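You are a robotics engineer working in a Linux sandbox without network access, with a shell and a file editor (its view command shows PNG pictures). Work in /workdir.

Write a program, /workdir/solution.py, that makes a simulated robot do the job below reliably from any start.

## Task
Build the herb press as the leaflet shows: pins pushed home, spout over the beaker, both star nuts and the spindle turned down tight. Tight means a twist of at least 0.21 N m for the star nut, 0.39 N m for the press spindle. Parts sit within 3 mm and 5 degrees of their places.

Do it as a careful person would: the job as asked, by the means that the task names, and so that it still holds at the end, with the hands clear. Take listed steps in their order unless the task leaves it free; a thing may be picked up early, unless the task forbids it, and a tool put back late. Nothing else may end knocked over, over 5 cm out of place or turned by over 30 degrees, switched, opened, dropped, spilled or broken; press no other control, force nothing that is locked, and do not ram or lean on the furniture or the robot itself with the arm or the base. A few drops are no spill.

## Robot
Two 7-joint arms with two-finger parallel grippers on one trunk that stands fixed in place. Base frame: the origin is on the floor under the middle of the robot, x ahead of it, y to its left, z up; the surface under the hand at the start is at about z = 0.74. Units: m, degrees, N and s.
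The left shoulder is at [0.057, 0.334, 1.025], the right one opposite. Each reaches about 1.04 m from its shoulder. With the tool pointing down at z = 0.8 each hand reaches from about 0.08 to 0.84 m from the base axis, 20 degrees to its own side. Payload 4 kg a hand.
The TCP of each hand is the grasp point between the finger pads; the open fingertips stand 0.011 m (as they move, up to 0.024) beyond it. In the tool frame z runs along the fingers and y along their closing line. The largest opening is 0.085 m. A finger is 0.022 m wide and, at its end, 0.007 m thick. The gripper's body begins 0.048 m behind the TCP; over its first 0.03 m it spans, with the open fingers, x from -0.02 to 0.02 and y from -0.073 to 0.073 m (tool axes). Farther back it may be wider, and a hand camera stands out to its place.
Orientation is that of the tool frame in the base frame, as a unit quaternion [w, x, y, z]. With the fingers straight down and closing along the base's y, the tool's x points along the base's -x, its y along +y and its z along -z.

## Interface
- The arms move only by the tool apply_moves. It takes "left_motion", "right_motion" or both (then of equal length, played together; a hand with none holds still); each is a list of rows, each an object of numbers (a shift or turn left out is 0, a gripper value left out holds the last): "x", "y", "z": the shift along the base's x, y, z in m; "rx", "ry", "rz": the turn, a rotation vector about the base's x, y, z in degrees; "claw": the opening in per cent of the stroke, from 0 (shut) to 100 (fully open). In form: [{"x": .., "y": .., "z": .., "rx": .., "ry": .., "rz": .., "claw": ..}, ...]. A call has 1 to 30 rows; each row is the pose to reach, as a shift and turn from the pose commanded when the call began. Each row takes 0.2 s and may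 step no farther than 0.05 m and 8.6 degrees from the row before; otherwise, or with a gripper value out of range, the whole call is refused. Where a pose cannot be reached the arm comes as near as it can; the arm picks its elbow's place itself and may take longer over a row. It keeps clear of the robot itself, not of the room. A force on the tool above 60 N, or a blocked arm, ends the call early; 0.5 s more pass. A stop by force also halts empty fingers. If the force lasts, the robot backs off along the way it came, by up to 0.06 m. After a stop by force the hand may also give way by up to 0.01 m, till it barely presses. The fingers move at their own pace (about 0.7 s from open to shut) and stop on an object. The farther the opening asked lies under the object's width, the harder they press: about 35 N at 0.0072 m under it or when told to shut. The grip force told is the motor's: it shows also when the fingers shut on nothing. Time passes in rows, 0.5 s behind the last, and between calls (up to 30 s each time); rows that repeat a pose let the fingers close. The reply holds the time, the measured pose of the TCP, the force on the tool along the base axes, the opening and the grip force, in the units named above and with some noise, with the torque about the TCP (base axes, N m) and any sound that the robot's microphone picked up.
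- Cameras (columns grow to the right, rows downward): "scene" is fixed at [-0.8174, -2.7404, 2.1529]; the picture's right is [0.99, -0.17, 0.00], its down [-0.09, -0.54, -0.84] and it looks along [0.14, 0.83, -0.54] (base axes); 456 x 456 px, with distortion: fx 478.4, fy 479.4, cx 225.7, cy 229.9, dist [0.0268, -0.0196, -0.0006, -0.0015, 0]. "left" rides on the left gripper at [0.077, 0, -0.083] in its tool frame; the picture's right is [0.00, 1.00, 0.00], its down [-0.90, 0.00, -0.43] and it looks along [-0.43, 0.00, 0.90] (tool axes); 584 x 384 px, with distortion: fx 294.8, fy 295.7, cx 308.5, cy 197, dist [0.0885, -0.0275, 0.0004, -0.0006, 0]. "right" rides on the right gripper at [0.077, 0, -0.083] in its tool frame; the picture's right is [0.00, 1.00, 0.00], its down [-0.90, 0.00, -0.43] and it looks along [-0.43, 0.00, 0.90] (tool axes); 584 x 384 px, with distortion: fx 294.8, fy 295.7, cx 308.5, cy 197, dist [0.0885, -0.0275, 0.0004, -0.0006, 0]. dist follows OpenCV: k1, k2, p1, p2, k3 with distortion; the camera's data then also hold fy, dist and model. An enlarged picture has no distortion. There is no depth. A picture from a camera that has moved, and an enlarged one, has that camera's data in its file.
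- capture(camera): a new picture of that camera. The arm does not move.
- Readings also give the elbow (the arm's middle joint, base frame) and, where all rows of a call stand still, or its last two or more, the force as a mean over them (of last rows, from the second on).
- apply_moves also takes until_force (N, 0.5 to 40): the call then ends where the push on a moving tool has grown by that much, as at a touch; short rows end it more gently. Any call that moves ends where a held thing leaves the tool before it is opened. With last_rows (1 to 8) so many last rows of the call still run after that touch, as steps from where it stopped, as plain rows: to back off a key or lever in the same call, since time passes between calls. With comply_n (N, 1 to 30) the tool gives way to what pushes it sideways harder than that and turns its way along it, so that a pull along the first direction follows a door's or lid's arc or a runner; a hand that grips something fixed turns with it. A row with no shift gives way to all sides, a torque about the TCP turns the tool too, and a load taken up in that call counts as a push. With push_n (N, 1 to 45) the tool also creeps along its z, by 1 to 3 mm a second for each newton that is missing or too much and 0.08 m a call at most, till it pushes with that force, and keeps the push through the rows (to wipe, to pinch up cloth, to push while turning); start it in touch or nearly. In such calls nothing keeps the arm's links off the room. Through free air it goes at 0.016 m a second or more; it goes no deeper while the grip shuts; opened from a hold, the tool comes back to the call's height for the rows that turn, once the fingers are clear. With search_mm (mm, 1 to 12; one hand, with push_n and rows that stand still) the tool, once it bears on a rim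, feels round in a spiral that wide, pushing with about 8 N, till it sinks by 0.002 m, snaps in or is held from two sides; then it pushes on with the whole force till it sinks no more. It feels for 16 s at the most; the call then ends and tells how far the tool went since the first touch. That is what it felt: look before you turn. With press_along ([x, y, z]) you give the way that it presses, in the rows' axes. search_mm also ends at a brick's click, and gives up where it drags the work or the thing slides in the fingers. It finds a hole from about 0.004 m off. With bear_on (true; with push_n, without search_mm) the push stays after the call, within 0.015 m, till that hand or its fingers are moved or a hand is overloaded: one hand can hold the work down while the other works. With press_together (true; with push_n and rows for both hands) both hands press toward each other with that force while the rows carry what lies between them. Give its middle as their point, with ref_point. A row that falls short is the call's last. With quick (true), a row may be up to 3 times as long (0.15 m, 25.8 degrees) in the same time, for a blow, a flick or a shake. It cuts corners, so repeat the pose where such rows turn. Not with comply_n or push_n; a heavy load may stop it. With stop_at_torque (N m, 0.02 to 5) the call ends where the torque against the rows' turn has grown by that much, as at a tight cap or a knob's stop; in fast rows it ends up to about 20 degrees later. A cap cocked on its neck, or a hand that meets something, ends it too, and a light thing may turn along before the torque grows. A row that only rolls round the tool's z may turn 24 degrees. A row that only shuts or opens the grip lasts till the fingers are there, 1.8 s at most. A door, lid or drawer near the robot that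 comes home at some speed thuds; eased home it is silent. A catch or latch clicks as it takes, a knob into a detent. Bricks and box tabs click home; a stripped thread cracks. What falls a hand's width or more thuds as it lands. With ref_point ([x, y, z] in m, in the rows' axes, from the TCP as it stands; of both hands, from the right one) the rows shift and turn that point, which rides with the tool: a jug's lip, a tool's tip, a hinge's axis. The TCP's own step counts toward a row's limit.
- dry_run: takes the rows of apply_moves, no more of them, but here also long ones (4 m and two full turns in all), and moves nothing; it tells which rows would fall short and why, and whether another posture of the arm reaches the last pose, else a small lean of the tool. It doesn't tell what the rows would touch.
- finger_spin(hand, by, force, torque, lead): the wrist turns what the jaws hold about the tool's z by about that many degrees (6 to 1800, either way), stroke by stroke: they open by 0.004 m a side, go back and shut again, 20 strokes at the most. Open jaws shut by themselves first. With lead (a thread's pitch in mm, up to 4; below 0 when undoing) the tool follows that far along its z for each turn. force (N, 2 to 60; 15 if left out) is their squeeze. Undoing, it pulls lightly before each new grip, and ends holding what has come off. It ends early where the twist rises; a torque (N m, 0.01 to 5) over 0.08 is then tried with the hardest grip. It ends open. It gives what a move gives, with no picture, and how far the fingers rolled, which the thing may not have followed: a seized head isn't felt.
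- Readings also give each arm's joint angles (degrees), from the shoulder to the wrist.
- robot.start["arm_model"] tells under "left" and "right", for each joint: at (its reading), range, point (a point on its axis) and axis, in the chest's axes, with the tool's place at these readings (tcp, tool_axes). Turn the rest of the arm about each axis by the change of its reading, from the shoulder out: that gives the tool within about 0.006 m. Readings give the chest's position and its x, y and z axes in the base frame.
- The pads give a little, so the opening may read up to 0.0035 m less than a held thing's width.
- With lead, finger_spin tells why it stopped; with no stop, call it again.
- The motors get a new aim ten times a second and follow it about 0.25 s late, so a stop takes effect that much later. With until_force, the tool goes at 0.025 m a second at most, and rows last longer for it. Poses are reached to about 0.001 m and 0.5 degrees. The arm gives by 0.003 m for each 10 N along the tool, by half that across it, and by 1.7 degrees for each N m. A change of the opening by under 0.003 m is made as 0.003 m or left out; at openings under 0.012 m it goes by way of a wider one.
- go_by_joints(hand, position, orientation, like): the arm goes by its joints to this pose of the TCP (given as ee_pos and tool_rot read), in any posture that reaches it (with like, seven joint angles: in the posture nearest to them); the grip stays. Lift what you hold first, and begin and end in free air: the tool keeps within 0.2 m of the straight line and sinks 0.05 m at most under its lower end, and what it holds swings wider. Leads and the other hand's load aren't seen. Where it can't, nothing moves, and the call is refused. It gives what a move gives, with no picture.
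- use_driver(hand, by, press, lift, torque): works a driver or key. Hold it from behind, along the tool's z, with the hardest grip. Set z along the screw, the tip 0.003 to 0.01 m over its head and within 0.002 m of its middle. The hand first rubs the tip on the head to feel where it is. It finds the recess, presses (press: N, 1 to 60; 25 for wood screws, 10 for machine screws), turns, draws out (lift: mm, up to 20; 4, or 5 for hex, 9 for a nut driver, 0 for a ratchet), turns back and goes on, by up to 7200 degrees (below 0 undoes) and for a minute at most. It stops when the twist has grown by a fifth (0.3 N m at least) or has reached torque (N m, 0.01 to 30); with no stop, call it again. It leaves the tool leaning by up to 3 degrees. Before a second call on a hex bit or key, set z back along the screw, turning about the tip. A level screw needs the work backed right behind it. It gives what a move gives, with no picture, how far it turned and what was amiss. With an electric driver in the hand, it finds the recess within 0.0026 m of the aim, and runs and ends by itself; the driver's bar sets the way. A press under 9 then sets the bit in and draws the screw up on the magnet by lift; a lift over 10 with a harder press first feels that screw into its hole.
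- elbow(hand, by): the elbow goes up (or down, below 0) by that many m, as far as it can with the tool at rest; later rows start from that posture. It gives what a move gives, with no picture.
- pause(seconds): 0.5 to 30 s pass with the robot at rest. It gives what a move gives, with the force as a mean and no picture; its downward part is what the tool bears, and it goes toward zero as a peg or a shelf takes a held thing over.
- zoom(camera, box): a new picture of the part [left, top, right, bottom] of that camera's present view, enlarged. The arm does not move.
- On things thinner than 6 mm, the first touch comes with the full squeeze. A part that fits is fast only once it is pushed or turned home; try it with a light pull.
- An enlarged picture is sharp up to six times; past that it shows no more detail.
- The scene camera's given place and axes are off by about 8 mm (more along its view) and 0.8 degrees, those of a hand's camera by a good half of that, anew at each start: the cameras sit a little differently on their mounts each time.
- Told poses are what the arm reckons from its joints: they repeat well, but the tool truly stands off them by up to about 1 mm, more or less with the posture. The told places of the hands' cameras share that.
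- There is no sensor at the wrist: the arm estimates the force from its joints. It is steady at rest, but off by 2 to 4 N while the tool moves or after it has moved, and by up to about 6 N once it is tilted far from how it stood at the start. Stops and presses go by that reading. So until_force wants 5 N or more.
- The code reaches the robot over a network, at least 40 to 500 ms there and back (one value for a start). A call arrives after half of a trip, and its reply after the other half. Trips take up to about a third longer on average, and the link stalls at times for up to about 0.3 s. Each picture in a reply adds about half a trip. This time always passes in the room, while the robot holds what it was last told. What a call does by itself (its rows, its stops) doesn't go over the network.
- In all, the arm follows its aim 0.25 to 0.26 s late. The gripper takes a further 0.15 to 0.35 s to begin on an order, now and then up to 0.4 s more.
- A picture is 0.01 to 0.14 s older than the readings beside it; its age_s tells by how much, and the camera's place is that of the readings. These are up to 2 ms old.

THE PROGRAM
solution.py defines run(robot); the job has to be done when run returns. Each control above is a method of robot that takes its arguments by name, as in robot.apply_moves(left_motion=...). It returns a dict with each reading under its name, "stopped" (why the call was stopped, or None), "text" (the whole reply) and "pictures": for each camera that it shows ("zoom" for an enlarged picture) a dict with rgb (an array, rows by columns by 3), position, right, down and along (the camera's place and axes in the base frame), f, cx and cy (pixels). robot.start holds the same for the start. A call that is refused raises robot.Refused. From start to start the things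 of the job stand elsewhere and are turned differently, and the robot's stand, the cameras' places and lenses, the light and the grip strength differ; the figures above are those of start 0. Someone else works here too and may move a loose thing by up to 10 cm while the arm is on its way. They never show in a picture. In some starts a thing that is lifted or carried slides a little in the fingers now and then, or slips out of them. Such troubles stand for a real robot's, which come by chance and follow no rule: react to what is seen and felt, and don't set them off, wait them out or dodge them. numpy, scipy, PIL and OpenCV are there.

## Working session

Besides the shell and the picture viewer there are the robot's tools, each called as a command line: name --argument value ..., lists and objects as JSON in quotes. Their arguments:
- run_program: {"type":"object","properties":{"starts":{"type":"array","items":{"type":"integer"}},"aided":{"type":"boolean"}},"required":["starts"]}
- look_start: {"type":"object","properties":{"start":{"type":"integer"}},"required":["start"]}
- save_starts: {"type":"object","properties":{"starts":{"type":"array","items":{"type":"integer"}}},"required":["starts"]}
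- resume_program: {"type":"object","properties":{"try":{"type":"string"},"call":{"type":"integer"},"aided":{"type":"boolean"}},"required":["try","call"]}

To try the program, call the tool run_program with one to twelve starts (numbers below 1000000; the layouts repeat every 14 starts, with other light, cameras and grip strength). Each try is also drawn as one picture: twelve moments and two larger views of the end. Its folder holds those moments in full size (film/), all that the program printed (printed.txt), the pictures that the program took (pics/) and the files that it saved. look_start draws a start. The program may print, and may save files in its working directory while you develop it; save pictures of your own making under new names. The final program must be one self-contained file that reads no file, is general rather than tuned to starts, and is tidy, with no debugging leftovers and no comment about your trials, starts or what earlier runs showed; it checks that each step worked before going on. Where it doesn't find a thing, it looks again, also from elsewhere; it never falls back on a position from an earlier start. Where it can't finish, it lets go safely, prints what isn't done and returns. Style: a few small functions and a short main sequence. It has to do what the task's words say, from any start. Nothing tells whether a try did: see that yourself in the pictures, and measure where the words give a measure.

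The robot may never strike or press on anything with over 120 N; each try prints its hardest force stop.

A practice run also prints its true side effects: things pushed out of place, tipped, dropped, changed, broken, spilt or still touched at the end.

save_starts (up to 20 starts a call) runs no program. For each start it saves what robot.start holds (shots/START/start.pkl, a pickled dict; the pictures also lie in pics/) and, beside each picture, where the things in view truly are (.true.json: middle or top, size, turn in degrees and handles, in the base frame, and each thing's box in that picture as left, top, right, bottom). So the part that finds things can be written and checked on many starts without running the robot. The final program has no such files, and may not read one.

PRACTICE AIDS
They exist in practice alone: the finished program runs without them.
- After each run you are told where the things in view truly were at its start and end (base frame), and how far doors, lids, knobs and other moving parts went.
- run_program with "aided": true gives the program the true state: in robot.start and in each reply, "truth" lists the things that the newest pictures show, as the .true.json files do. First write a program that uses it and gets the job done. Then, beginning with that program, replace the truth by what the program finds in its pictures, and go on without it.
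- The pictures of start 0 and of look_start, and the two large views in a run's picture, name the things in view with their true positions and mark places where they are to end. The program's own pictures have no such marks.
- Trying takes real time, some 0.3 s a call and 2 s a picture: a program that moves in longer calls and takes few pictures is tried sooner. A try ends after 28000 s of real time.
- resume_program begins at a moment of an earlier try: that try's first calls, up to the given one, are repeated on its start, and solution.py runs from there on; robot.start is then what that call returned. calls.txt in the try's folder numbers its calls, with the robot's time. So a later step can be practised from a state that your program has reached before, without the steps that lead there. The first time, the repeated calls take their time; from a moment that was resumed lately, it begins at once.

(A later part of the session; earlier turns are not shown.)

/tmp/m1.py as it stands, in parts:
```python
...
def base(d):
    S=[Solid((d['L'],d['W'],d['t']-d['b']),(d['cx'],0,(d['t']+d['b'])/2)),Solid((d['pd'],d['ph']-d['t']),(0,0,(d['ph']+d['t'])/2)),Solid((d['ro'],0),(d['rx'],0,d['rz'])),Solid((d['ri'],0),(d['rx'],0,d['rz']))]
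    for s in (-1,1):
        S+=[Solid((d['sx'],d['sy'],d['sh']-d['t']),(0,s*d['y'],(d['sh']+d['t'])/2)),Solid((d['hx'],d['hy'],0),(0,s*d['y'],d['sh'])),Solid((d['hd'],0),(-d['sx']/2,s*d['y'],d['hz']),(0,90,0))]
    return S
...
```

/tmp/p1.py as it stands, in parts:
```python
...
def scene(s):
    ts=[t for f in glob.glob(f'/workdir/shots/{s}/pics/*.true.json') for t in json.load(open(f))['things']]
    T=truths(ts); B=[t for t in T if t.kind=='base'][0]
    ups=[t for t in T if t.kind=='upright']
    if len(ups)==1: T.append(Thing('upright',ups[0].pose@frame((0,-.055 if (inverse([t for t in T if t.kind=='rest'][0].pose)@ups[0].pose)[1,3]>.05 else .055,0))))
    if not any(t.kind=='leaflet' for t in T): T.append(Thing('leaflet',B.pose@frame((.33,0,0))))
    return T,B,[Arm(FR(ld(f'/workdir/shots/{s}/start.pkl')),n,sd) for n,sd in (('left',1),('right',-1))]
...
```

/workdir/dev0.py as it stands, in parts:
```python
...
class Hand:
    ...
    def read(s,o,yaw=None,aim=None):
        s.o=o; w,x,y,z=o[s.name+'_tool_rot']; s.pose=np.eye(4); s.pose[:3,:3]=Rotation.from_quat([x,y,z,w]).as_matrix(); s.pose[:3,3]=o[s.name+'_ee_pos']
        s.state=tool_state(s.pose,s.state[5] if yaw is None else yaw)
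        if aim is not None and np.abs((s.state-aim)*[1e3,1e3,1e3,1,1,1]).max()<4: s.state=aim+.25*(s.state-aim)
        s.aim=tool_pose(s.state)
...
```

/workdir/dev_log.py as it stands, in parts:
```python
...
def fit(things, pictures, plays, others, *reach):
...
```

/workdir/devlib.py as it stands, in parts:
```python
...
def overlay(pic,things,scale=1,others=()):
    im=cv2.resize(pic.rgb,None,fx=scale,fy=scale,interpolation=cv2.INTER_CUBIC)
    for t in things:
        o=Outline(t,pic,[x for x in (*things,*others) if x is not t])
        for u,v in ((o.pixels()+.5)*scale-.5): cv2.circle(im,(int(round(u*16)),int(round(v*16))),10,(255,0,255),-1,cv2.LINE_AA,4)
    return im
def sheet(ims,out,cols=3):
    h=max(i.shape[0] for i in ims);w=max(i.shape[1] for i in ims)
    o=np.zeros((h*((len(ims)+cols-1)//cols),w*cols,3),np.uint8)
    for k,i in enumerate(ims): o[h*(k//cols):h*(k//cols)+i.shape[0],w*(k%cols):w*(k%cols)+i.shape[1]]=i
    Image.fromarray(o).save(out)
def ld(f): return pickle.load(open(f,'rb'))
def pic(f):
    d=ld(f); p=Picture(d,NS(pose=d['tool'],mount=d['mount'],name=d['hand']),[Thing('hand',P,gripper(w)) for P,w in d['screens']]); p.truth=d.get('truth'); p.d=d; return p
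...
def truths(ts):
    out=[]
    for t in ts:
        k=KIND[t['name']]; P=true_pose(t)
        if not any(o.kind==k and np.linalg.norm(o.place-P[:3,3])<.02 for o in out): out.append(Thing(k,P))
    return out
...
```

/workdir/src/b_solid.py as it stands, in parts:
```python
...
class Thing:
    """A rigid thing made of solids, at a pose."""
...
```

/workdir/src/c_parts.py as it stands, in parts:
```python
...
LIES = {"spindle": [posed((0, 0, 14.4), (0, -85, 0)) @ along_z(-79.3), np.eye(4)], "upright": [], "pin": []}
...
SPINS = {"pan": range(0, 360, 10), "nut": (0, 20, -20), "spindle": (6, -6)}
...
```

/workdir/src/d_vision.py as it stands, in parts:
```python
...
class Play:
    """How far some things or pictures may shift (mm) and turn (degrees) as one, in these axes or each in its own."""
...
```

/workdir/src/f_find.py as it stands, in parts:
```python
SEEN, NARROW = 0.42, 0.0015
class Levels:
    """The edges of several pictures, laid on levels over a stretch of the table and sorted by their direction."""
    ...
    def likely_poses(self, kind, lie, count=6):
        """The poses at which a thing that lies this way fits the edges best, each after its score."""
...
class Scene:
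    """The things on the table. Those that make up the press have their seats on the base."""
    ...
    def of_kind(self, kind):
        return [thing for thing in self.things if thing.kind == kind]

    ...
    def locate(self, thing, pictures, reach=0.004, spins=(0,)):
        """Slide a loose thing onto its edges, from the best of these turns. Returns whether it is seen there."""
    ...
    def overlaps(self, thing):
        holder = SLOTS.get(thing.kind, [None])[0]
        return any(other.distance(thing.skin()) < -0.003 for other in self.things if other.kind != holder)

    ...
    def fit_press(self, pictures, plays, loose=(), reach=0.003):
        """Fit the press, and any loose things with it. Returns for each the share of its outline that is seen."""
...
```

run_program --starts '[30,32,34,35,36,37,38,39,40,41]' --aided true

```text
start 30: the program ran to its end; ended at 202 s after 119 calls; force stops 0; side effects: none; picture: runs/028_start30/film.png
truly, at the start (base frame, m): steel upright middle [0.639, 0.492, 0.838], turned -94.0 degrees; locking pin middle [0.561, -0.283, 0.757], turned -56.0 degrees; steel upright middle [0.635, 0.437, 0.838], turned -94.0 degrees; locking pin middle [0.592, -0.329, 0.757], turned -56.0 degrees; small beaker middle [0.768, -0.01, 0.765], turned -125.0 degrees; juice pan middle [0.582, -0.113, 0.756], turned -6.0 degrees; perforated basket middle [0.752, -0.2, 0.775], turned 81.0 degrees; pressure plate middle [0.461, 0.138, 0.756], turned -156.0 degrees; press crossbar middle [0.489, 0.246, 0.748], turned 177.0 degrees; star nut middle [0.425, 0.317, 0.75], turned 38.0 degrees; star nut middle [0.535, 0.366, 0.75], turned 25.0 degrees; press spindle middle [0.721, 0.296, 0.751], turned -19.0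 degrees; drilled rest middle [0.633, 0.407, 0.76], turned -94.0 degrees; pin cradle middle [0.573, -0.31, 0.749], turned -56.0 degrees; herb press base middle [0.616, 0.1, 0.774], turned -90.0 degrees
truly, at the end (base frame, m): steel upright middle [0.639, 0.492, 0.838], turned -94.0 degrees; steel upright middle [0.635, 0.437, 0.838], turned -94.0 degrees; small beaker middle [0.768, -0.01, 0.765], turned -125.0 degrees; juice pan middle [0.582, -0.113, 0.756], turned -6.0 degrees; perforated basket middle [0.752, -0.2, 0.775], turned 81.0 degrees; pressure plate middle [0.461, 0.138, 0.756], turned -156.0 degrees; press crossbar middle [0.489, 0.246, 0.748], turned 177.0 degrees; star nut middle [0.425, 0.317, 0.75], turned 38.0 degrees; star nut middle [0.535, 0.366, 0.75], turned 25.0 degrees; press spindle middle [0.721, 0.296, 0.751], turned -19.0 degrees; drilled rest middle [0.633, 0.407, 0.76], turned -94.0 degrees; pin cradle middle [0.573, -0.31, 0.749], turned -56.0 degrees; herb press base middle [0.616, 0.1, 0.774], turned -90.0 degrees
[c108 t156 p15] mounts [array([ 74.52,   4.77, -90.54, -20.13, -19.93,  87.86]), array([ 75.75,  -2.41, -76.4 , -20.36, -20.19,  88.34])] dict_values([np.float64(0.8594320975459843)])
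[c108 t156 p15] found 36s base(647,100) leaflet(952,103) rest(632,407) cradle(572,-309) pan(583,-96) basket(751,-199) crossbar(488,246) upright(635,437) upright(638,491) spindle(865,-605) plate(459,138) pin(556,-286) pin(587,-332) beaker(768,-9) nut(534,366) nut(424,316)
[array([ -51.,   32.,  -48.,   82.,   -2.,   70., -101.]), array([ -31.,   27.,  -52.,   87.,    1.,   60., -125.])]
[c119 t201 p15] END elbows [0.2181, 0.598] cpu 42

start 32: the program ran to its end; ended at 200 s after 120 calls; force stops 0; side effects: none; picture: runs/028_start32/film.png
truly, at the start (base frame, m): steel upright middle [0.603, 0.436, 0.838], turned -91.0 degrees; locking pin middle [0.455, -0.338, 0.757], turned -129.0 degrees; steel upright middle [0.602, 0.381, 0.838], turned -91.0 degrees; locking pin middle [0.42, -0.382, 0.757], turned -129.0 degrees; small beaker middle [0.316, -0.327, 0.765], turned -43.0 degrees; juice pan middle [0.582, -0.145, 0.756], turned -96.0 degrees; perforated basket middle [0.666, -0.309, 0.775], turned 104.0 degrees; pressure plate middle [0.556, -0.382, 0.756], turned 111.0 degrees; press crossbar middle [0.427, 0.38, 0.748], turned -82.0 degrees; star nut middle [0.377, 0.146, 0.75], turned -114.0 degrees; star nut middle [0.774, 0.303, 0.75], turned -104.0 degrees; press spindle middle [0.344, -0.014, 0.751], turned 69.0 degrees; herb press base middle [0.515, 0.05, 0.774], turned -90.0 degrees; pin cradle middle [0.433, -0.357, 0.749], turned -128.0 degrees; drilled rest middle [0.602, 0.351, 0.76], turned -91.0 degrees
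truly, at the end (base frame, m): steel upright middle [0.603, 0.436, 0.838], turned -91.0 degrees; steel upright middle [0.602, 0.381, 0.838], turned -91.0 degrees; small beaker middle [0.316, -0.327, 0.765], turned -43.0 degrees; juice pan middle [0.582, -0.145, 0.756], turned -96.0 degrees; perforated basket middle [0.666, -0.309, 0.775], turned 104.0 degrees; pressure plate middle [0.556, -0.382, 0.756], turned 111.0 degrees; press crossbar middle [0.427, 0.38, 0.748], turned -82.0 degrees; star nut middle [0.377, 0.146, 0.75], turned -114.0 degrees; star nut middle [0.774, 0.303, 0.75], turned -104.0 degrees; press spindle middle [0.344, -0.014, 0.751], turned 69.0 degrees; pin cradle middle [0.433, -0.357, 0.749], turned -128.0 degrees; drilled rest middle [0.602, 0.351, 0.76], turned -91.0 degrees; herb press base middle [0.515, 0.05, 0.774], turned -90.0 degrees
[c106 t151 p15] mounts [array([ 78.21,   0.55, -83.65, -19.91, -19.91,  88.66]), array([ 73.54,   2.38, -76.92, -19.9 , -19.58,  88.57])] dict_values([np.float64(0.8337995753996009)])
[c106 t151 p15] found 35s base(546,49) leaflet(850,19) rest(601,351) cradle(431,-356) pan(597,-146) basket(665,-309) crossbar(426,379) upright(602,381) upright(602,436) spindle(301,1) plate(555,-381) pin(448,-334) pin(413,-378) beaker(314,-326) nut(773,303) nut(376,145)
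[array([ -70.,   21.,  -66.,  101.,   -6.,   64., -101.]), array([ -63.,   21.,  -75.,  103.,   -2.,   59., -119.])]
[c120 t200 p15] END elbows [0.2981, 0.619] cpu 41

start 34: the program ran to its end; ended at 220 s after 115 calls; force stops 0; side effects: none; picture: runs/028_start34/film.png
truly, at the start (base frame, m): steel upright middle [0.649, 0.308, 0.838], turned -83.0 degrees; locking pin middle [0.473, -0.368, 0.757], turned -83.0 degrees; steel upright middle [0.656, 0.253, 0.838], turned -83.0 degrees; locking pin middle [0.479, -0.424, 0.757], turned -83.0 degrees; small beaker middle [0.478, -0.209, 0.765], turned 112.0 degrees; juice pan middle [0.681, -0.294, 0.756], turned 124.0 degrees; perforated basket middle [0.701, -0.563, 0.775], turned -115.0 degrees; pressure plate middle [0.44, -0.112, 0.756], turned -146.0 degrees; press crossbar middle [0.442, 0.083, 0.748], turned 106.0 degrees; star nut middle [0.564, 0.254, 0.75], turned 95.0 degrees; press spindle middle [0.456, 0.288, 0.751], turned 47.0 degrees; pin cradle middle [0.471, -0.398, 0.749], turned -83.0 degrees; herb press base middle [0.616, -0.05, 0.774], turned -90.0 degrees; drilled rest middle [0.66, 0.224, 0.76], turned -83.0 degrees; leaflet middle [0.844, 0.041, 0.873], turned -85.0 degrees
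truly, at the end (base frame, m): steel upright middle [0.649, 0.308, 0.838], turned -83.0 degrees; steel upright middle [0.656, 0.253, 0.838], turned -83.0 degrees; small beaker middle [0.478, -0.209, 0.765], turned 112.0 degrees; juice pan middle [0.681, -0.294, 0.756], turned 124.0 degrees; perforated basket middle [0.701, -0.563, 0.775], turned -115.0 degrees; pressure plate middle [0.44, -0.112, 0.756], turned -146.0 degrees; press crossbar middle [0.442, 0.083, 0.748], turned 106.0 degrees; star nut middle [0.564, 0.254, 0.75], turned 95.0 degrees; press spindle middle [0.456, 0.288, 0.751], turned 47.0 degrees; drilled rest middle [0.66, 0.224, 0.76], turned -83.0 degrees; pin cradle middle [0.471, -0.398, 0.749], turned -83.0 degrees; herb press base middle [0.616, -0.05, 0.774], turned -90.0 degrees; leaflet middle [0.844, 0.041, 0.873], turned -85.0 degrees
[c105 t173 p15] mounts [array([ 78.29,  -4.6 , -96.4 , -19.89, -20.17,  88.61]), array([ 78.43,   6.27, -75.22, -20.23, -20.21,  88.61])] dict_values([np.float64(0.86332392020261)])
[c105 t173 p15] found 39s base(647,-50) leaflet(843,40) rest(659,223) cradle(469,-397) pan(666,-303) basket(701,-563) crossbar(440,83) upright(654,253) upright(648,307) spindle(422,319) plate(438,-111) pin(466,-369) pin(473,-425) beaker(476,-209) nut(563,254) nut(791,321)
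[array([ -34.,   28.,  -48.,   88.,   -2.,   60., -117.]), array([ -46.,   30.,  -49.,   82.,   -2.,   70., -106.])]
[c115 t219 p15] END elbows [0.2569, 0.591] cpu 45

start 35: the program ran to its end; ended at 209 s after 119 calls; force stops 0; side effects: none; picture: runs/028_start35/film.png
truly, at the start (base frame, m): steel upright middle [0.714, 0.38, 0.838], turned -89.0 degrees; locking pin middle [0.627, -0.336, 0.757], turned -87.0 degrees; steel upright middle [0.715, 0.325, 0.838], turned -89.0 degrees; locking pin middle [0.631, -0.392, 0.757], turned -87.0 degrees; small beaker middle [0.436, -0.136, 0.765], turned -2.0 degrees; juice pan middle [0.692, -0.203, 0.756], turned 175.0 degrees; perforated basket middle [0.54, -0.181, 0.775], turned 96.0 degrees; pressure plate middle [0.415, -0.003, 0.756], turned -136.0 degrees; press crossbar middle [0.461, 0.193, 0.748], turned -75.0 degrees; star nut middle [0.581, 0.222, 0.75], turned -149.0 degrees; star nut middle [0.579, 0.364, 0.75], turned -21.0 degrees; press spindle middle [0.736, 0.501, 0.751], turned -156.0 degrees; herb press base middle [0.615, 0.05, 0.774], turned -90.0 degrees; drilled rest middle [0.715, 0.295, 0.76], turned -89.0 degrees; pin cradle middle [0.623, -0.365, 0.749], turned -86.0 degrees
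truly, at the end (base frame, m): steel upright middle [0.714, 0.38, 0.838], turned -89.0 degrees; locking pin middle [0.627, -0.336, 0.757], turned -87.0 degrees; steel upright middle [0.715, 0.325, 0.838], turned -89.0 degrees; locking pin middle [0.631, -0.392, 0.757], turned -87.0 degrees; small beaker middle [0.436, -0.136, 0.765], turned -2.0 degrees; juice pan middle [0.692, -0.203, 0.756], turned 175.0 degrees; perforated basket middle [0.54, -0.181, 0.775], turned 96.0 degrees; pressure plate middle [0.415, -0.003, 0.756], turned -136.0 degrees; press crossbar middle [0.461, 0.193, 0.748], turned -75.0 degrees; star nut middle [0.581, 0.222, 0.75], turned -149.0 degrees; star nut middle [0.579, 0.364, 0.75], turned -21.0 degrees; press spindle middle [0.736, 0.501, 0.751], turned -156.0 degrees; drilled rest middle [0.715, 0.295, 0.76], turned -89.0 degrees; pin cradle middle [0.623, -0.365, 0.749], turned -86.0 degrees; herb press base middle [0.615, 0.05, 0.774], turned -90.0 degrees
[c109 t164 p15] mounts [array([ 74.63,  -0.82, -89.44, -20.27, -19.86,  88.42]), array([ 79.28,   1.05, -93.36, -20.09, -19.81,  88.51])] dict_values([np.float64(0.8778493626948526)])
[c109 t164 p15] found 40s base(646,50) leaflet(942,129) rest(715,295) cradle(622,-365) pan(689,-219) basket(539,-181) crossbar(460,193) upright(715,324) upright(714,380) spindle(754,459) plate(414,-2) pin(620,-336) pin(624,-392) beaker(435,-135) nut(578,364) nut(581,221)
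[array([ -46.,   30.,  -47.,   85.,   -3.,   67., -105.]), array([ -34.,   28.,  -48.,   88.,   -2.,   61., -118.])]
[c119 t209 p15] END elbows [0.2659, 0.5831] cpu 47

start 36: the program ran to its end; ended at 202 s after 117 calls; force stops 0; side effects: none; picture: runs/028_start36/film.png
truly, at the start (base frame, m): steel upright middle [0.605, 0.351, 0.838], turned -93.0 degrees; locking pin middle [0.435, -0.35, 0.757], turned -94.0 degrees; steel upright middle [0.601, 0.296, 0.838], turned -93.0 degrees; locking pin middle [0.432, -0.406, 0.757], turned -94.0 degrees; small beaker middle [0.481, -0.522, 0.765], turned -26.0 degrees; juice pan middle [0.593, -0.355, 0.756], turned 90.0 degrees; perforated basket middle [0.63, -0.558, 0.775], turned 65.0 degrees; pressure plate middle [0.434, -0.239, 0.756], turned -148.0 degrees; press crossbar middle [0.4, 0.29, 0.748], turned -112.0 degrees; star nut middle [0.404, 0.145, 0.75], turned -102.0 degrees; star nut middle [0.419, -0.005, 0.75], turned -16.0 degrees; press spindle middle [0.723, 0.112, 0.751], turned 84.0 degrees; pin cradle middle [0.428, -0.378, 0.749], turned -93.0 degrees; herb press base middle [0.566, -0.05, 0.774], turned -90.0 degrees; drilled rest middle [0.6, 0.267, 0.76], turned -93.0 degrees; leaflet middle [0.893, -0.063, 0.873], turned -89.0 degrees
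truly, at the end (base frame, m): steel upright middle [0.605, 0.351, 0.838], turned -93.0 degrees; steel upright middle [0.601, 0.296, 0.838], turned -93.0 degrees; small beaker middle [0.481, -0.522, 0.765], turned -26.0 degrees; juice pan middle [0.593, -0.355, 0.756], turned 90.0 degrees; perforated basket middle [0.63, -0.558, 0.775], turned 65.0 degrees; pressure plate middle [0.434, -0.239, 0.756], turned -148.0 degrees; press crossbar middle [0.4, 0.29, 0.748], turned -112.0 degrees; star nut middle [0.404, 0.145, 0.75], turned -102.0 degrees; star nut middle [0.419, -0.005, 0.75], turned -16.0 degrees; press spindle middle [0.723, 0.112, 0.751], turned 84.0 degrees; drilled rest middle [0.6, 0.267, 0.76], turned -93.0 degrees; pin cradle middle [0.428, -0.378, 0.749], turned -93.0 degrees; herb press base middle [0.566, -0.05, 0.774], turned -90.0 degrees
[c106 t156 p15] mounts [array([ 72.74,  -0.76, -87.16, -20.27, -19.56,  88.61]), array([ 83.1 ,   3.37, -86.78, -20.58, -19.67,  88.31])] dict_values([np.float64(0.8792268361773357)])
[c106 t156 p15] found 38s base(597,-49) leaflet(892,-63) rest(599,266) cradle(427,-377) pan(575,-354) basket(629,-558) crossbar(400,290) upright(601,295) upright(605,351) spindle(677,115) plate(433,-239) pin(428,-349) pin(425,-405) beaker(480,-522) nut(403,145) nut(418,-4)
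[array([ -46.,   22.,  -57.,   97.,   -4.,   58., -116.]), array([ -54.,   25.,  -54.,   92.,   -5.,   65., -104.])]
[c117 t201 p15] END elbows [0.2643, 0.5881] cpu 44

start 37: the program ran to its end; ended at 210 s after 123 calls; force stops 0; side effects: none; picture: runs/028_start37/film.png
truly, at the start (base frame, m): steel upright middle [0.606, 0.373, 0.838], turned -91.0 degrees; locking pin middle [0.4, -0.248, 0.757], turned -98.0 degrees; steel upright middle [0.605, 0.318, 0.838], turned -91.0 degrees; locking pin middle [0.393, -0.303, 0.757], turned -98.0 degrees; small beaker middle [0.67, -0.093, 0.765], turned -114.0 degrees; juice pan middle [0.619, -0.244, 0.756], turned -86.0 degrees; perforated basket middle [0.51, -0.463, 0.775], turned -171.0 degrees; pressure plate middle [0.36, -0.109, 0.756], turned 126.0 degrees; press crossbar middle [0.342, 0.171, 0.748], turned 80.0 degrees; star nut middle [0.419, 0.237, 0.75], turned -127.0 degrees; star nut middle [0.36, 0.037, 0.75], turned -175.0 degrees; press spindle middle [0.494, 0.355, 0.751], turned 91.0 degrees; pin cradle middle [0.391, -0.276, 0.749], turned -97.0 degrees; herb press base middle [0.516, 0.0, 0.774], turned -90.0 degrees; drilled rest middle [0.605, 0.288, 0.76], turned -91.0 degrees; leaflet middle [0.839, -0.008, 0.873], turned -92.0 degrees
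truly, at the end (base frame, m): steel upright middle [0.606, 0.373, 0.838], turned -91.0 degrees; locking pin middle [0.4, -0.248, 0.757], turned -98.0 degrees; steel upright middle [0.605, 0.318, 0.838], turned -91.0 degrees; locking pin middle [0.393, -0.303, 0.757], turned -98.0 degrees; small beaker middle [0.67, -0.093, 0.765], turned -114.0 degrees; juice pan middle [0.619, -0.244, 0.756], turned -86.0 degrees; perforated basket middle [0.51, -0.463, 0.775], turned -171.0 degrees; pressure plate middle [0.36, -0.109, 0.756], turned 126.0 degrees; press crossbar middle [0.342, 0.171, 0.748], turned 80.0 degrees; star nut middle [0.419, 0.237, 0.75], turned -127.0 degrees; star nut middle [0.36, 0.037, 0.75], turned -175.0 degrees; press spindle middle [0.494, 0.355, 0.751], turned 91.0 degrees; pin cradle middle [0.391, -0.276, 0.749], turned -97.0 degrees; drilled rest middle [0.605, 0.288, 0.76], turned -91.0 degrees; herb press base middle [0.516, 0.0, 0.774], turned -90.0 degrees
[c107 t159 p15] mounts [array([ 78.21,   1.78, -79.  , -19.1 , -20.21,  88.44]), array([ 73.47,  -0.99, -84.04, -20.11, -19.71,  88.37])] dict_values([np.float64(0.8544551776216374)])
[c107 t159 p15] found 39s base(547,0) leaflet(838,-7) rest(604,288) cradle(390,-276) pan(634,-243) basket(510,-463) crossbar(341,171) upright(605,318) upright(605,373) spindle(449,347) plate(358,-109) pin(393,-247) pin(385,-303) beaker(668,-93) nut(419,236) nut(359,37)
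[array([ -69.,   21.,  -75.,  103.,   -3.,   61., -112.]), array([ -69.,   22.,  -74.,  103.,   -2.,   60., -111.])]
[c123 t210 p15] END elbows [0.293, 0.5822] cpu 45

start 38: the program ran to its end; ended at 201 s after 121 calls; force stops 0; side effects: none; picture: runs/028_start38/film.png
truly, at the start (base frame, m): steel upright middle [0.755, 0.394, 0.838], turned -99.0 degrees; locking pin middle [0.53, -0.341, 0.757], turned -65.0 degrees; steel upright middle [0.746, 0.34, 0.838], turned -99.0 degrees; locking pin middle [0.554, -0.392, 0.757], turned -65.0 degrees; small beaker middle [0.646, -0.31, 0.765], turned 28.0 degrees; juice pan middle [0.804, -0.19, 0.756], turned 93.0 degrees; perforated basket middle [0.664, -0.408, 0.775], turned 25.0 degrees; pressure plate middle [0.64, -0.2, 0.756], turned -47.0 degrees; press crossbar middle [0.512, 0.033, 0.748], turned 100.0 degrees; star nut middle [0.501, 0.25, 0.75], turned 59.0 degrees; star nut middle [0.561, 0.187, 0.75], turned 149.0 degrees; press spindle middle [0.846, 0.393, 0.751], turned 174.0 degrees; drilled rest middle [0.742, 0.31, 0.76], turned -99.0 degrees; herb press base middle [0.666, 0.0, 0.774], turned -90.0 degrees; pin cradle middle [0.537, -0.37, 0.749], turned -64.0 degrees
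truly, at the end (base frame, m): steel upright middle [0.755, 0.394, 0.838], turned -99.0 degrees; steel upright middle [0.746, 0.34, 0.838], turned -99.0 degrees; small beaker middle [0.646, -0.31, 0.765], turned 28.0 degrees; juice pan middle [0.804, -0.19, 0.756], turned 93.0 degrees; perforated basket middle [0.664, -0.408, 0.775], turned 25.0 degrees; pressure plate middle [0.64, -0.2, 0.756], turned -47.0 degrees; press crossbar middle [0.512, 0.033, 0.748], turned 100.0 degrees; star nut middle [0.501, 0.25, 0.75], turned 59.0 degrees; star nut middle [0.561, 0.187, 0.75], turned 149.0 degrees; press spindle middle [0.846, 0.393, 0.751], turned 174.0 degrees; pin cradle middle [0.537, -0.37, 0.749], turned -64.0 degrees; drilled rest middle [0.742, 0.31, 0.76], turned -99.0 degrees; herb press base middle [0.666, 0.0, 0.774], turned -90.0 degrees
[c111 t157 p15] mounts [array([ 77.12,   1.27, -88.36, -20.28, -20.37,  88.26]), array([ 74.93,  -1.8 , -82.1 , -19.71, -20.62,  88.2 ])] dict_values([np.float64(0.8906036266981847)])
[c111 t157 p15] found 38s base(697,0) leaflet(1001,-57) rest(740,310) cradle(537,-370) pan(786,-191) basket(664,-409) crossbar(510,32) upright(743,340) upright(751,394) spindle(839,349) plate(638,-199) pin(524,-344) pin(548,-395) beaker(645,-311) nut(559,186) nut(499,250)
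[array([ -34.,   34.,  -45.,   77.,    0.,   67., -113.]), array([ -35.,   34.,  -46.,   77.,    0.,   68., -113.])]
[c121 t201 p15] END elbows [0.2729, 0.5411] cpu 44

start 39: the program ran to its end; ended at 201 s after 117 calls; force stops 0; side effects: none; picture: runs/028_start39/film.png
truly, at the start (base frame, m): steel upright middle [0.617, 0.291, 0.838], turned -90.0 degrees; locking pin middle [0.427, -0.394, 0.757], turned -92.0 degrees; steel upright middle [0.617, 0.236, 0.838], turned -90.0 degrees; locking pin middle [0.426, -0.45, 0.757], turned -92.0 degrees; small beaker middle [0.433, -0.278, 0.765], turned -145.0 degrees; juice pan middle [0.597, -0.256, 0.756], turned -80.0 degrees; perforated basket middle [0.594, -0.511, 0.775], turned 95.0 degrees; pressure plate middle [0.767, -0.346, 0.756], turned 17.0 degrees; press crossbar middle [0.477, 0.291, 0.748], turned 61.0 degrees; star nut middle [0.502, 0.158, 0.75], turned 3.0 degrees; star nut middle [0.4, -0.008, 0.75], turned 44.0 degrees; press spindle middle [0.788, 0.274, 0.751], turned -93.0 degrees; herb press base middle [0.566, -0.05, 0.774], turned -90.0 degrees; pin cradle middle [0.421, -0.422, 0.749], turned -92.0 degrees; drilled rest middle [0.618, 0.206, 0.76], turned -90.0 degrees
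truly, at the end (base frame, m): steel upright middle [0.617, 0.291, 0.838], turned -90.0 degrees; locking pin middle [0.427, -0.394, 0.757], turned -92.0 degrees; steel upright middle [0.617, 0.236, 0.838], turned -90.0 degrees; locking pin middle [0.426, -0.45, 0.757], turned -92.0 degrees; small beaker middle [0.433, -0.278, 0.765], turned -145.0 degrees; juice pan middle [0.597, -0.256, 0.756], turned -80.0 degrees; perforated basket middle [0.594, -0.511, 0.775], turned 95.0 degrees; pressure plate middle [0.767, -0.346, 0.756], turned 17.0 degrees; press crossbar middle [0.477, 0.291, 0.748], turned 61.0 degrees; star nut middle [0.502, 0.158, 0.75], turned 3.0 degrees; star nut middle [0.4, -0.008, 0.75], turned 44.0 degrees; press spindle middle [0.788, 0.274, 0.751], turned -93.0 degrees; drilled rest middle [0.618, 0.206, 0.76], turned -90.0 degrees; pin cradle middle [0.421, -0.422, 0.749], turned -92.0 degrees; herb press base middle [0.566, -0.05, 0.774], turned -90.0 degrees
[c106 t156 p15] mounts [array([ 81.94,   4.08, -94.06, -20.46, -20.18,  88.53]), array([ 73.79,   5.28, -81.73, -20.59, -19.83,  87.95])] dict_values([np.float64(0.8673583207101866)])
[c106 t156 p15] found 39s base(597,-50) leaflet(840,-46) rest(617,206) cradle(420,-422) pan(613,-253) basket(592,-512) crossbar(476,290) upright(617,236) upright(616,290) spindle(832,270) plate(766,-346) pin(420,-394) pin(418,-450) beaker(432,-278) nut(502,157) nut(399,-7)
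[array([ -43.,   22.,  -57.,   97.,   -3.,   57., -118.]), array([ -55.,   25.,  -52.,   92.,   -6.,   66., -102.])]
[c117 t201 p15] END elbows [0.273, 0.581] cpu 45

start 40: the program ran to its end; ended at 204 s after 114 calls; force stops 0; side effects: none; picture: runs/028_start40/film.png
truly, at the start (base frame, m): steel upright middle [0.629, 0.462, 0.838], turned -96.0 degrees; locking pin middle [0.475, -0.203, 0.757], turned -110.0 degrees; steel upright middle [0.623, 0.407, 0.838], turned -96.0 degrees; locking pin middle [0.456, -0.256, 0.757], turned -110.0 degrees; small beaker middle [0.423, -0.395, 0.765], turned 105.0 degrees; juice pan middle [0.708, -0.194, 0.756], turned -170.0 degrees; perforated basket middle [0.515, -0.473, 0.775], turned 14.0 degrees; pressure plate middle [0.573, -0.28, 0.756], turned -94.0 degrees; press crossbar middle [0.475, 0.307, 0.748], turned 86.0 degrees; star nut middle [0.702, -0.015, 0.75], turned 152.0 degrees; star nut middle [0.736, 0.47, 0.75], turned -171.0 degrees; press spindle middle [0.738, 0.269, 0.751], turned -87.0 degrees; pin cradle middle [0.46, -0.229, 0.749], turned -110.0 degrees; herb press base middle [0.565, 0.05, 0.774], turned -90.0 degrees; drilled rest middle [0.62, 0.377, 0.76], turned -96.0 degrees
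truly, at the end (base frame, m): steel upright middle [0.629, 0.462, 0.838], turned -96.0 degrees; locking pin middle [0.475, -0.203, 0.757], turned -110.0 degrees; steel upright middle [0.623, 0.407, 0.838], turned -96.0 degrees; small beaker middle [0.423, -0.395, 0.765], turned 105.0 degrees; juice pan middle [0.708, -0.194, 0.756], turned -170.0 degrees; perforated basket middle [0.515, -0.473, 0.775], turned 14.0 degrees; pressure plate middle [0.573, -0.28, 0.756], turned -94.0 degrees; press crossbar middle [0.475, 0.307, 0.748], turned 86.0 degrees; star nut middle [0.702, -0.015, 0.75], turned 152.0 degrees; star nut middle [0.736, 0.47, 0.75], turned -171.0 degrees; press spindle middle [0.738, 0.269, 0.751], turned -87.0 degrees; pin cradle middle [0.46, -0.229, 0.749], turned -110.0 degrees; drilled rest middle [0.62, 0.377, 0.76], turned -96.0 degrees; herb press base middle [0.565, 0.05, 0.774], turned -90.0 degrees
[c103 t158 p15] mounts [array([ 74.82,  -1.72, -85.42, -19.99, -19.46,  88.51]), array([ 81.96,  -3.92, -82.45, -19.66, -20.04,  88.52])] dict_values([np.float64(0.8489265345281443)])
[c103 t158 p15] found 40s base(597,49) leaflet(898,80) rest(618,378) cradle(460,-229) pan(710,-210) basket(515,-473) crossbar(473,307) upright(621,408) upright(626,462) spindle(781,273) plate(572,-281) pin(469,-202) pin(450,-255) beaker(422,-397) nut(701,-15) nut(733,471)
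[array([ -55.,   24.,  -53.,   93.,   -6.,   66., -102.]), array([ -45.,   22.,  -58.,   97.,   -4.,   59., -117.])]
[c114 t204 p15] END elbows [0.2851, 0.5791] cpu 46

start 41: the program ran to its end; ended at 209 s after 119 calls; force stops 0; side effects: none; picture: runs/028_start41/film.png
truly, at the start (base frame, m): locking pin middle [0.572, -0.27, 0.757], turned -88.0 degrees; steel upright middle [0.738, 0.36, 0.838], turned -90.0 degrees; locking pin middle [0.575, -0.326, 0.757], turned -88.0 degrees; small beaker middle [0.483, -0.287, 0.765], turned 28.0 degrees; juice pan middle [0.71, -0.202, 0.756], turned -153.0 degrees; perforated basket middle [0.72, -0.361, 0.775], turned 69.0 degrees; pressure plate middle [0.483, 0.02, 0.756], turned 138.0 degrees; press crossbar middle [0.829, 0.307, 0.748], turned -92.0 degrees; star nut middle [0.472, 0.296, 0.75], turned -59.0 degrees; star nut middle [0.629, 0.349, 0.75], turned -123.0 degrees; press spindle middle [0.546, 0.466, 0.751], turned 88.0 degrees; pin cradle middle [0.568, -0.299, 0.749], turned -87.0 degrees; herb press base middle [0.665, 0.05, 0.774], turned -90.0 degrees
truly, at the end (base frame, m): steel upright middle [0.738, 0.415, 0.838], turned -90.0 degrees; locking pin middle [0.572, -0.27, 0.757], turned -88.0 degrees; steel upright middle [0.738, 0.36, 0.838], turned -90.0 degrees; small beaker middle [0.483, -0.287, 0.765], turned 28.0 degrees; juice pan middle [0.71, -0.202, 0.756], turned -153.0 degrees; perforated basket middle [0.72, -0.361, 0.775], turned 69.0 degrees; pressure plate middle [0.483, 0.02, 0.756], turned 138.0 degrees; press crossbar middle [0.829, 0.307, 0.748], turned -92.0 degrees; star nut middle [0.472, 0.296, 0.75], turned -59.0 degrees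; star nut middle [0.629, 0.349, 0.75], turned -123.0 degrees; press spindle middle [0.546, 0.466, 0.751], turned 88.0 degrees; pin cradle middle [0.568, -0.299, 0.749], turned -87.0 degrees; drilled rest middle [0.738, 0.33, 0.76], turned -90.0 degrees; herb press base middle [0.665, 0.05, 0.774], turned -90.0 degrees
[c109 t163 p15] mounts [array([ 71.84,  -1.37, -75.23, -20.59, -19.8 ,  88.77]), array([ 75.45,  -0.53, -90.31, -20.07, -19.55,  88.35])] dict_values([np.float64(0.8904156156431314)])
[c109 t163 p15] found 40s base(697,49) leaflet(965,-37) rest(738,331) cradle(567,-300) pan(717,-216) basket(720,-361) crossbar(829,308) upright(738,360) upright(738,415) spindle(501,471) plate(482,20) pin(565,-271) pin(568,-327) beaker(483,-287) nut(629,349) nut(471,296)
[array([ -40.,   35.,  -45.,   73.,    1.,   73., -108.]), array([ -29.,   33.,  -44.,   78.,    1.,   64., -118.])]
[c119 t208 p15] END elbows [0.243, 0.5511] cpu 46
```

```bash
cd /workdir && cat /tmp/d2.py; cat > /tmp/s1.py <<'EOF'
exec(open('/workdir/devlib.py').read())
def loadscene(run):
    S=Scene(); L=ld(f'/workdir/runs/{run}/scene.pkl'); S.base.pose=L[0][1]; S.things+= [Thing(k,p) for k,p in L[1:]]; return S
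def calpics(run):
    """survey pictures with calibrated poses"""
    P=[pic(f'/workdir/runs/{run}/p{k:03d}.pkl') for k in range(16)]
    S=Scene(); S.base.pose=loadscene(run).base.pose
    for h in ('left','right'):
        V=[p for p in P if p.d['hand']==h]
        for reach in (0.012,0.004,0.002): S.fit_press(V,[Play(V,(5,5,5,.7,.7,.7))],reach=reach)
    return P
if __name__=='__main__':
    run=sys.argv[1]; P=calpics(run); S=loadscene(run); tr=truths([t for p in P for t in p.truth])
    fine=Levels(P[:8],0.002); sp=S.of_kind('spindle')[0]; S.things.remove(sp); true=[t for t in tr if t.kind=='spindle'][0]
    for lie in LIES['spindle']:
        for sc,pose in fine.likely_poses('spindle',lie):
            t=Thing('spindle',pose); ov=S.overlaps(t); S.locate(t,P[:8],.003,SPINS['spindle']); print(sc,pose[:3,3],ov,fit([t],P[:8],[Play([t],[0]*6)],S.things,[NARROW]),t.place)
    S.locate(true,P[:8],.003,SPINS['spindle']); print('true',true.place,fit([true],P[:8],[Play([true],[0]*6)],S.things,[NARROW]))
    sheet([overlay(P[k],[sp,true],1,S.things) for k in (1,2,3,6)],'/workdir/v/a.png',2)
EOF
python3 /tmp/s1.py 028_start30
```

```text
exec(open('/workdir/devlib.py').read())
np.set_printoptions(precision=1)
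for run in sys.argv[1:]:
    P=pics(run)[:16] if not run.startswith('021') else None
    if P is None: P=pics(run); sv=P[:4]+P[9:13]; cal=[P[4:8],P[13:17]]
    else: sv=P[:8]; cal=[P[8:12],P[12:16]]
    T=truths([t for p in P for t in p.truth or []]); S=Scene(); t0=time.time()
    S.base.pose=next(S.candidates('base',Levels(sv,.005))); S.fit_press(sv,[],reach=.01)
    for k in (0,1):
        v=cal[k]+sv[4*k:4*k+4]
        for reach in (.012,.004,.002): sh=S.fit_press(v,[Play(v,(5,5,5,.7,.7,.7))],reach=reach)[S.base]
        m=inverse(v[0].tool)@v[0].pose; print(round(sh,2),m[:3,3]*1000,turn_of(m),S.base.place*1000)
    S.search(sv); print(run,'%.0fs'%(time.time()-t0),end=' ')
    for t in S.things:
        d=min([(np.linalg.norm(t.place-o.place),wrap(turn_of(t.pose@inverse(o.pose))[2],{'nut':60,'crossbar':180,'upright':180,'rest':180}.get(t.kind,360))) for o in T if o.kind==t.kind] or [(1,0)])
        print('%s[%.1f %.0f %.2f]'%(t.kind,d[0]*1000,0 if t.kind in TURNED else d[1],fit([t],sv,[Play([t],[0]*6)],S.without(t),[0])[0]),end=' ')
    print()
9794 [ 0.8662 -0.605   0.7475] False [np.float64(0.6063418513512303)] [ 0.8652 -0.6053  0.7475]
8920 [0.7326 0.3377 0.7475] False [np.float64(0.6890943172129781)] [0.7342 0.3371 0.7475]
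8647 [ 0.8822 -0.605   0.7475] False [np.float64(0.5279585934004679)] [ 0.883  -0.6052  0.7475]
8429 [ 0.8482 -0.605   0.7475] False [np.float64(0.4934565701485124)] [ 0.8481 -0.6047  0.7475]
8271 [0.5116 0.1333 0.7475] True [np.float64(0.36608679739787736)] [0.5128 0.1331 0.7475]
8260 [ 0.7602 -0.605   0.7475] False [np.float64(0.4048483360475026)] [ 0.7608 -0.605   0.7475]
8147 [ 0.896 -0.646  0.74 ] False [np.float64(0.5219875668978438)] [ 0.899  -0.6452  0.74  ]
8121 [ 0.75  -0.644  0.74 ] False [np.float64(0.3289290485673701)] [ 0.7511 -0.6456  0.74  ]
7965 [ 0.768 -0.644  0.74 ] False [np.float64(0.30693582518396323)] [ 0.7674 -0.6455  0.74  ]
7905 [ 0.782 -0.644  0.74 ] False [np.float64(0.3390234272609424)] [ 0.7814 -0.6454  0.74  ]
7819 [ 0.864 -0.646  0.74 ] False [np.float64(0.5252641079593412)] [ 0.8645 -0.6453  0.74  ]
7815 [ 0.618 -0.642  0.74 ] False [np.float64(0.3450016686345096)] [ 0.6194 -0.6434  0.74  ]
true [0.7355 0.3387 0.7466] [np.float64(0.7057474725664379)]
```

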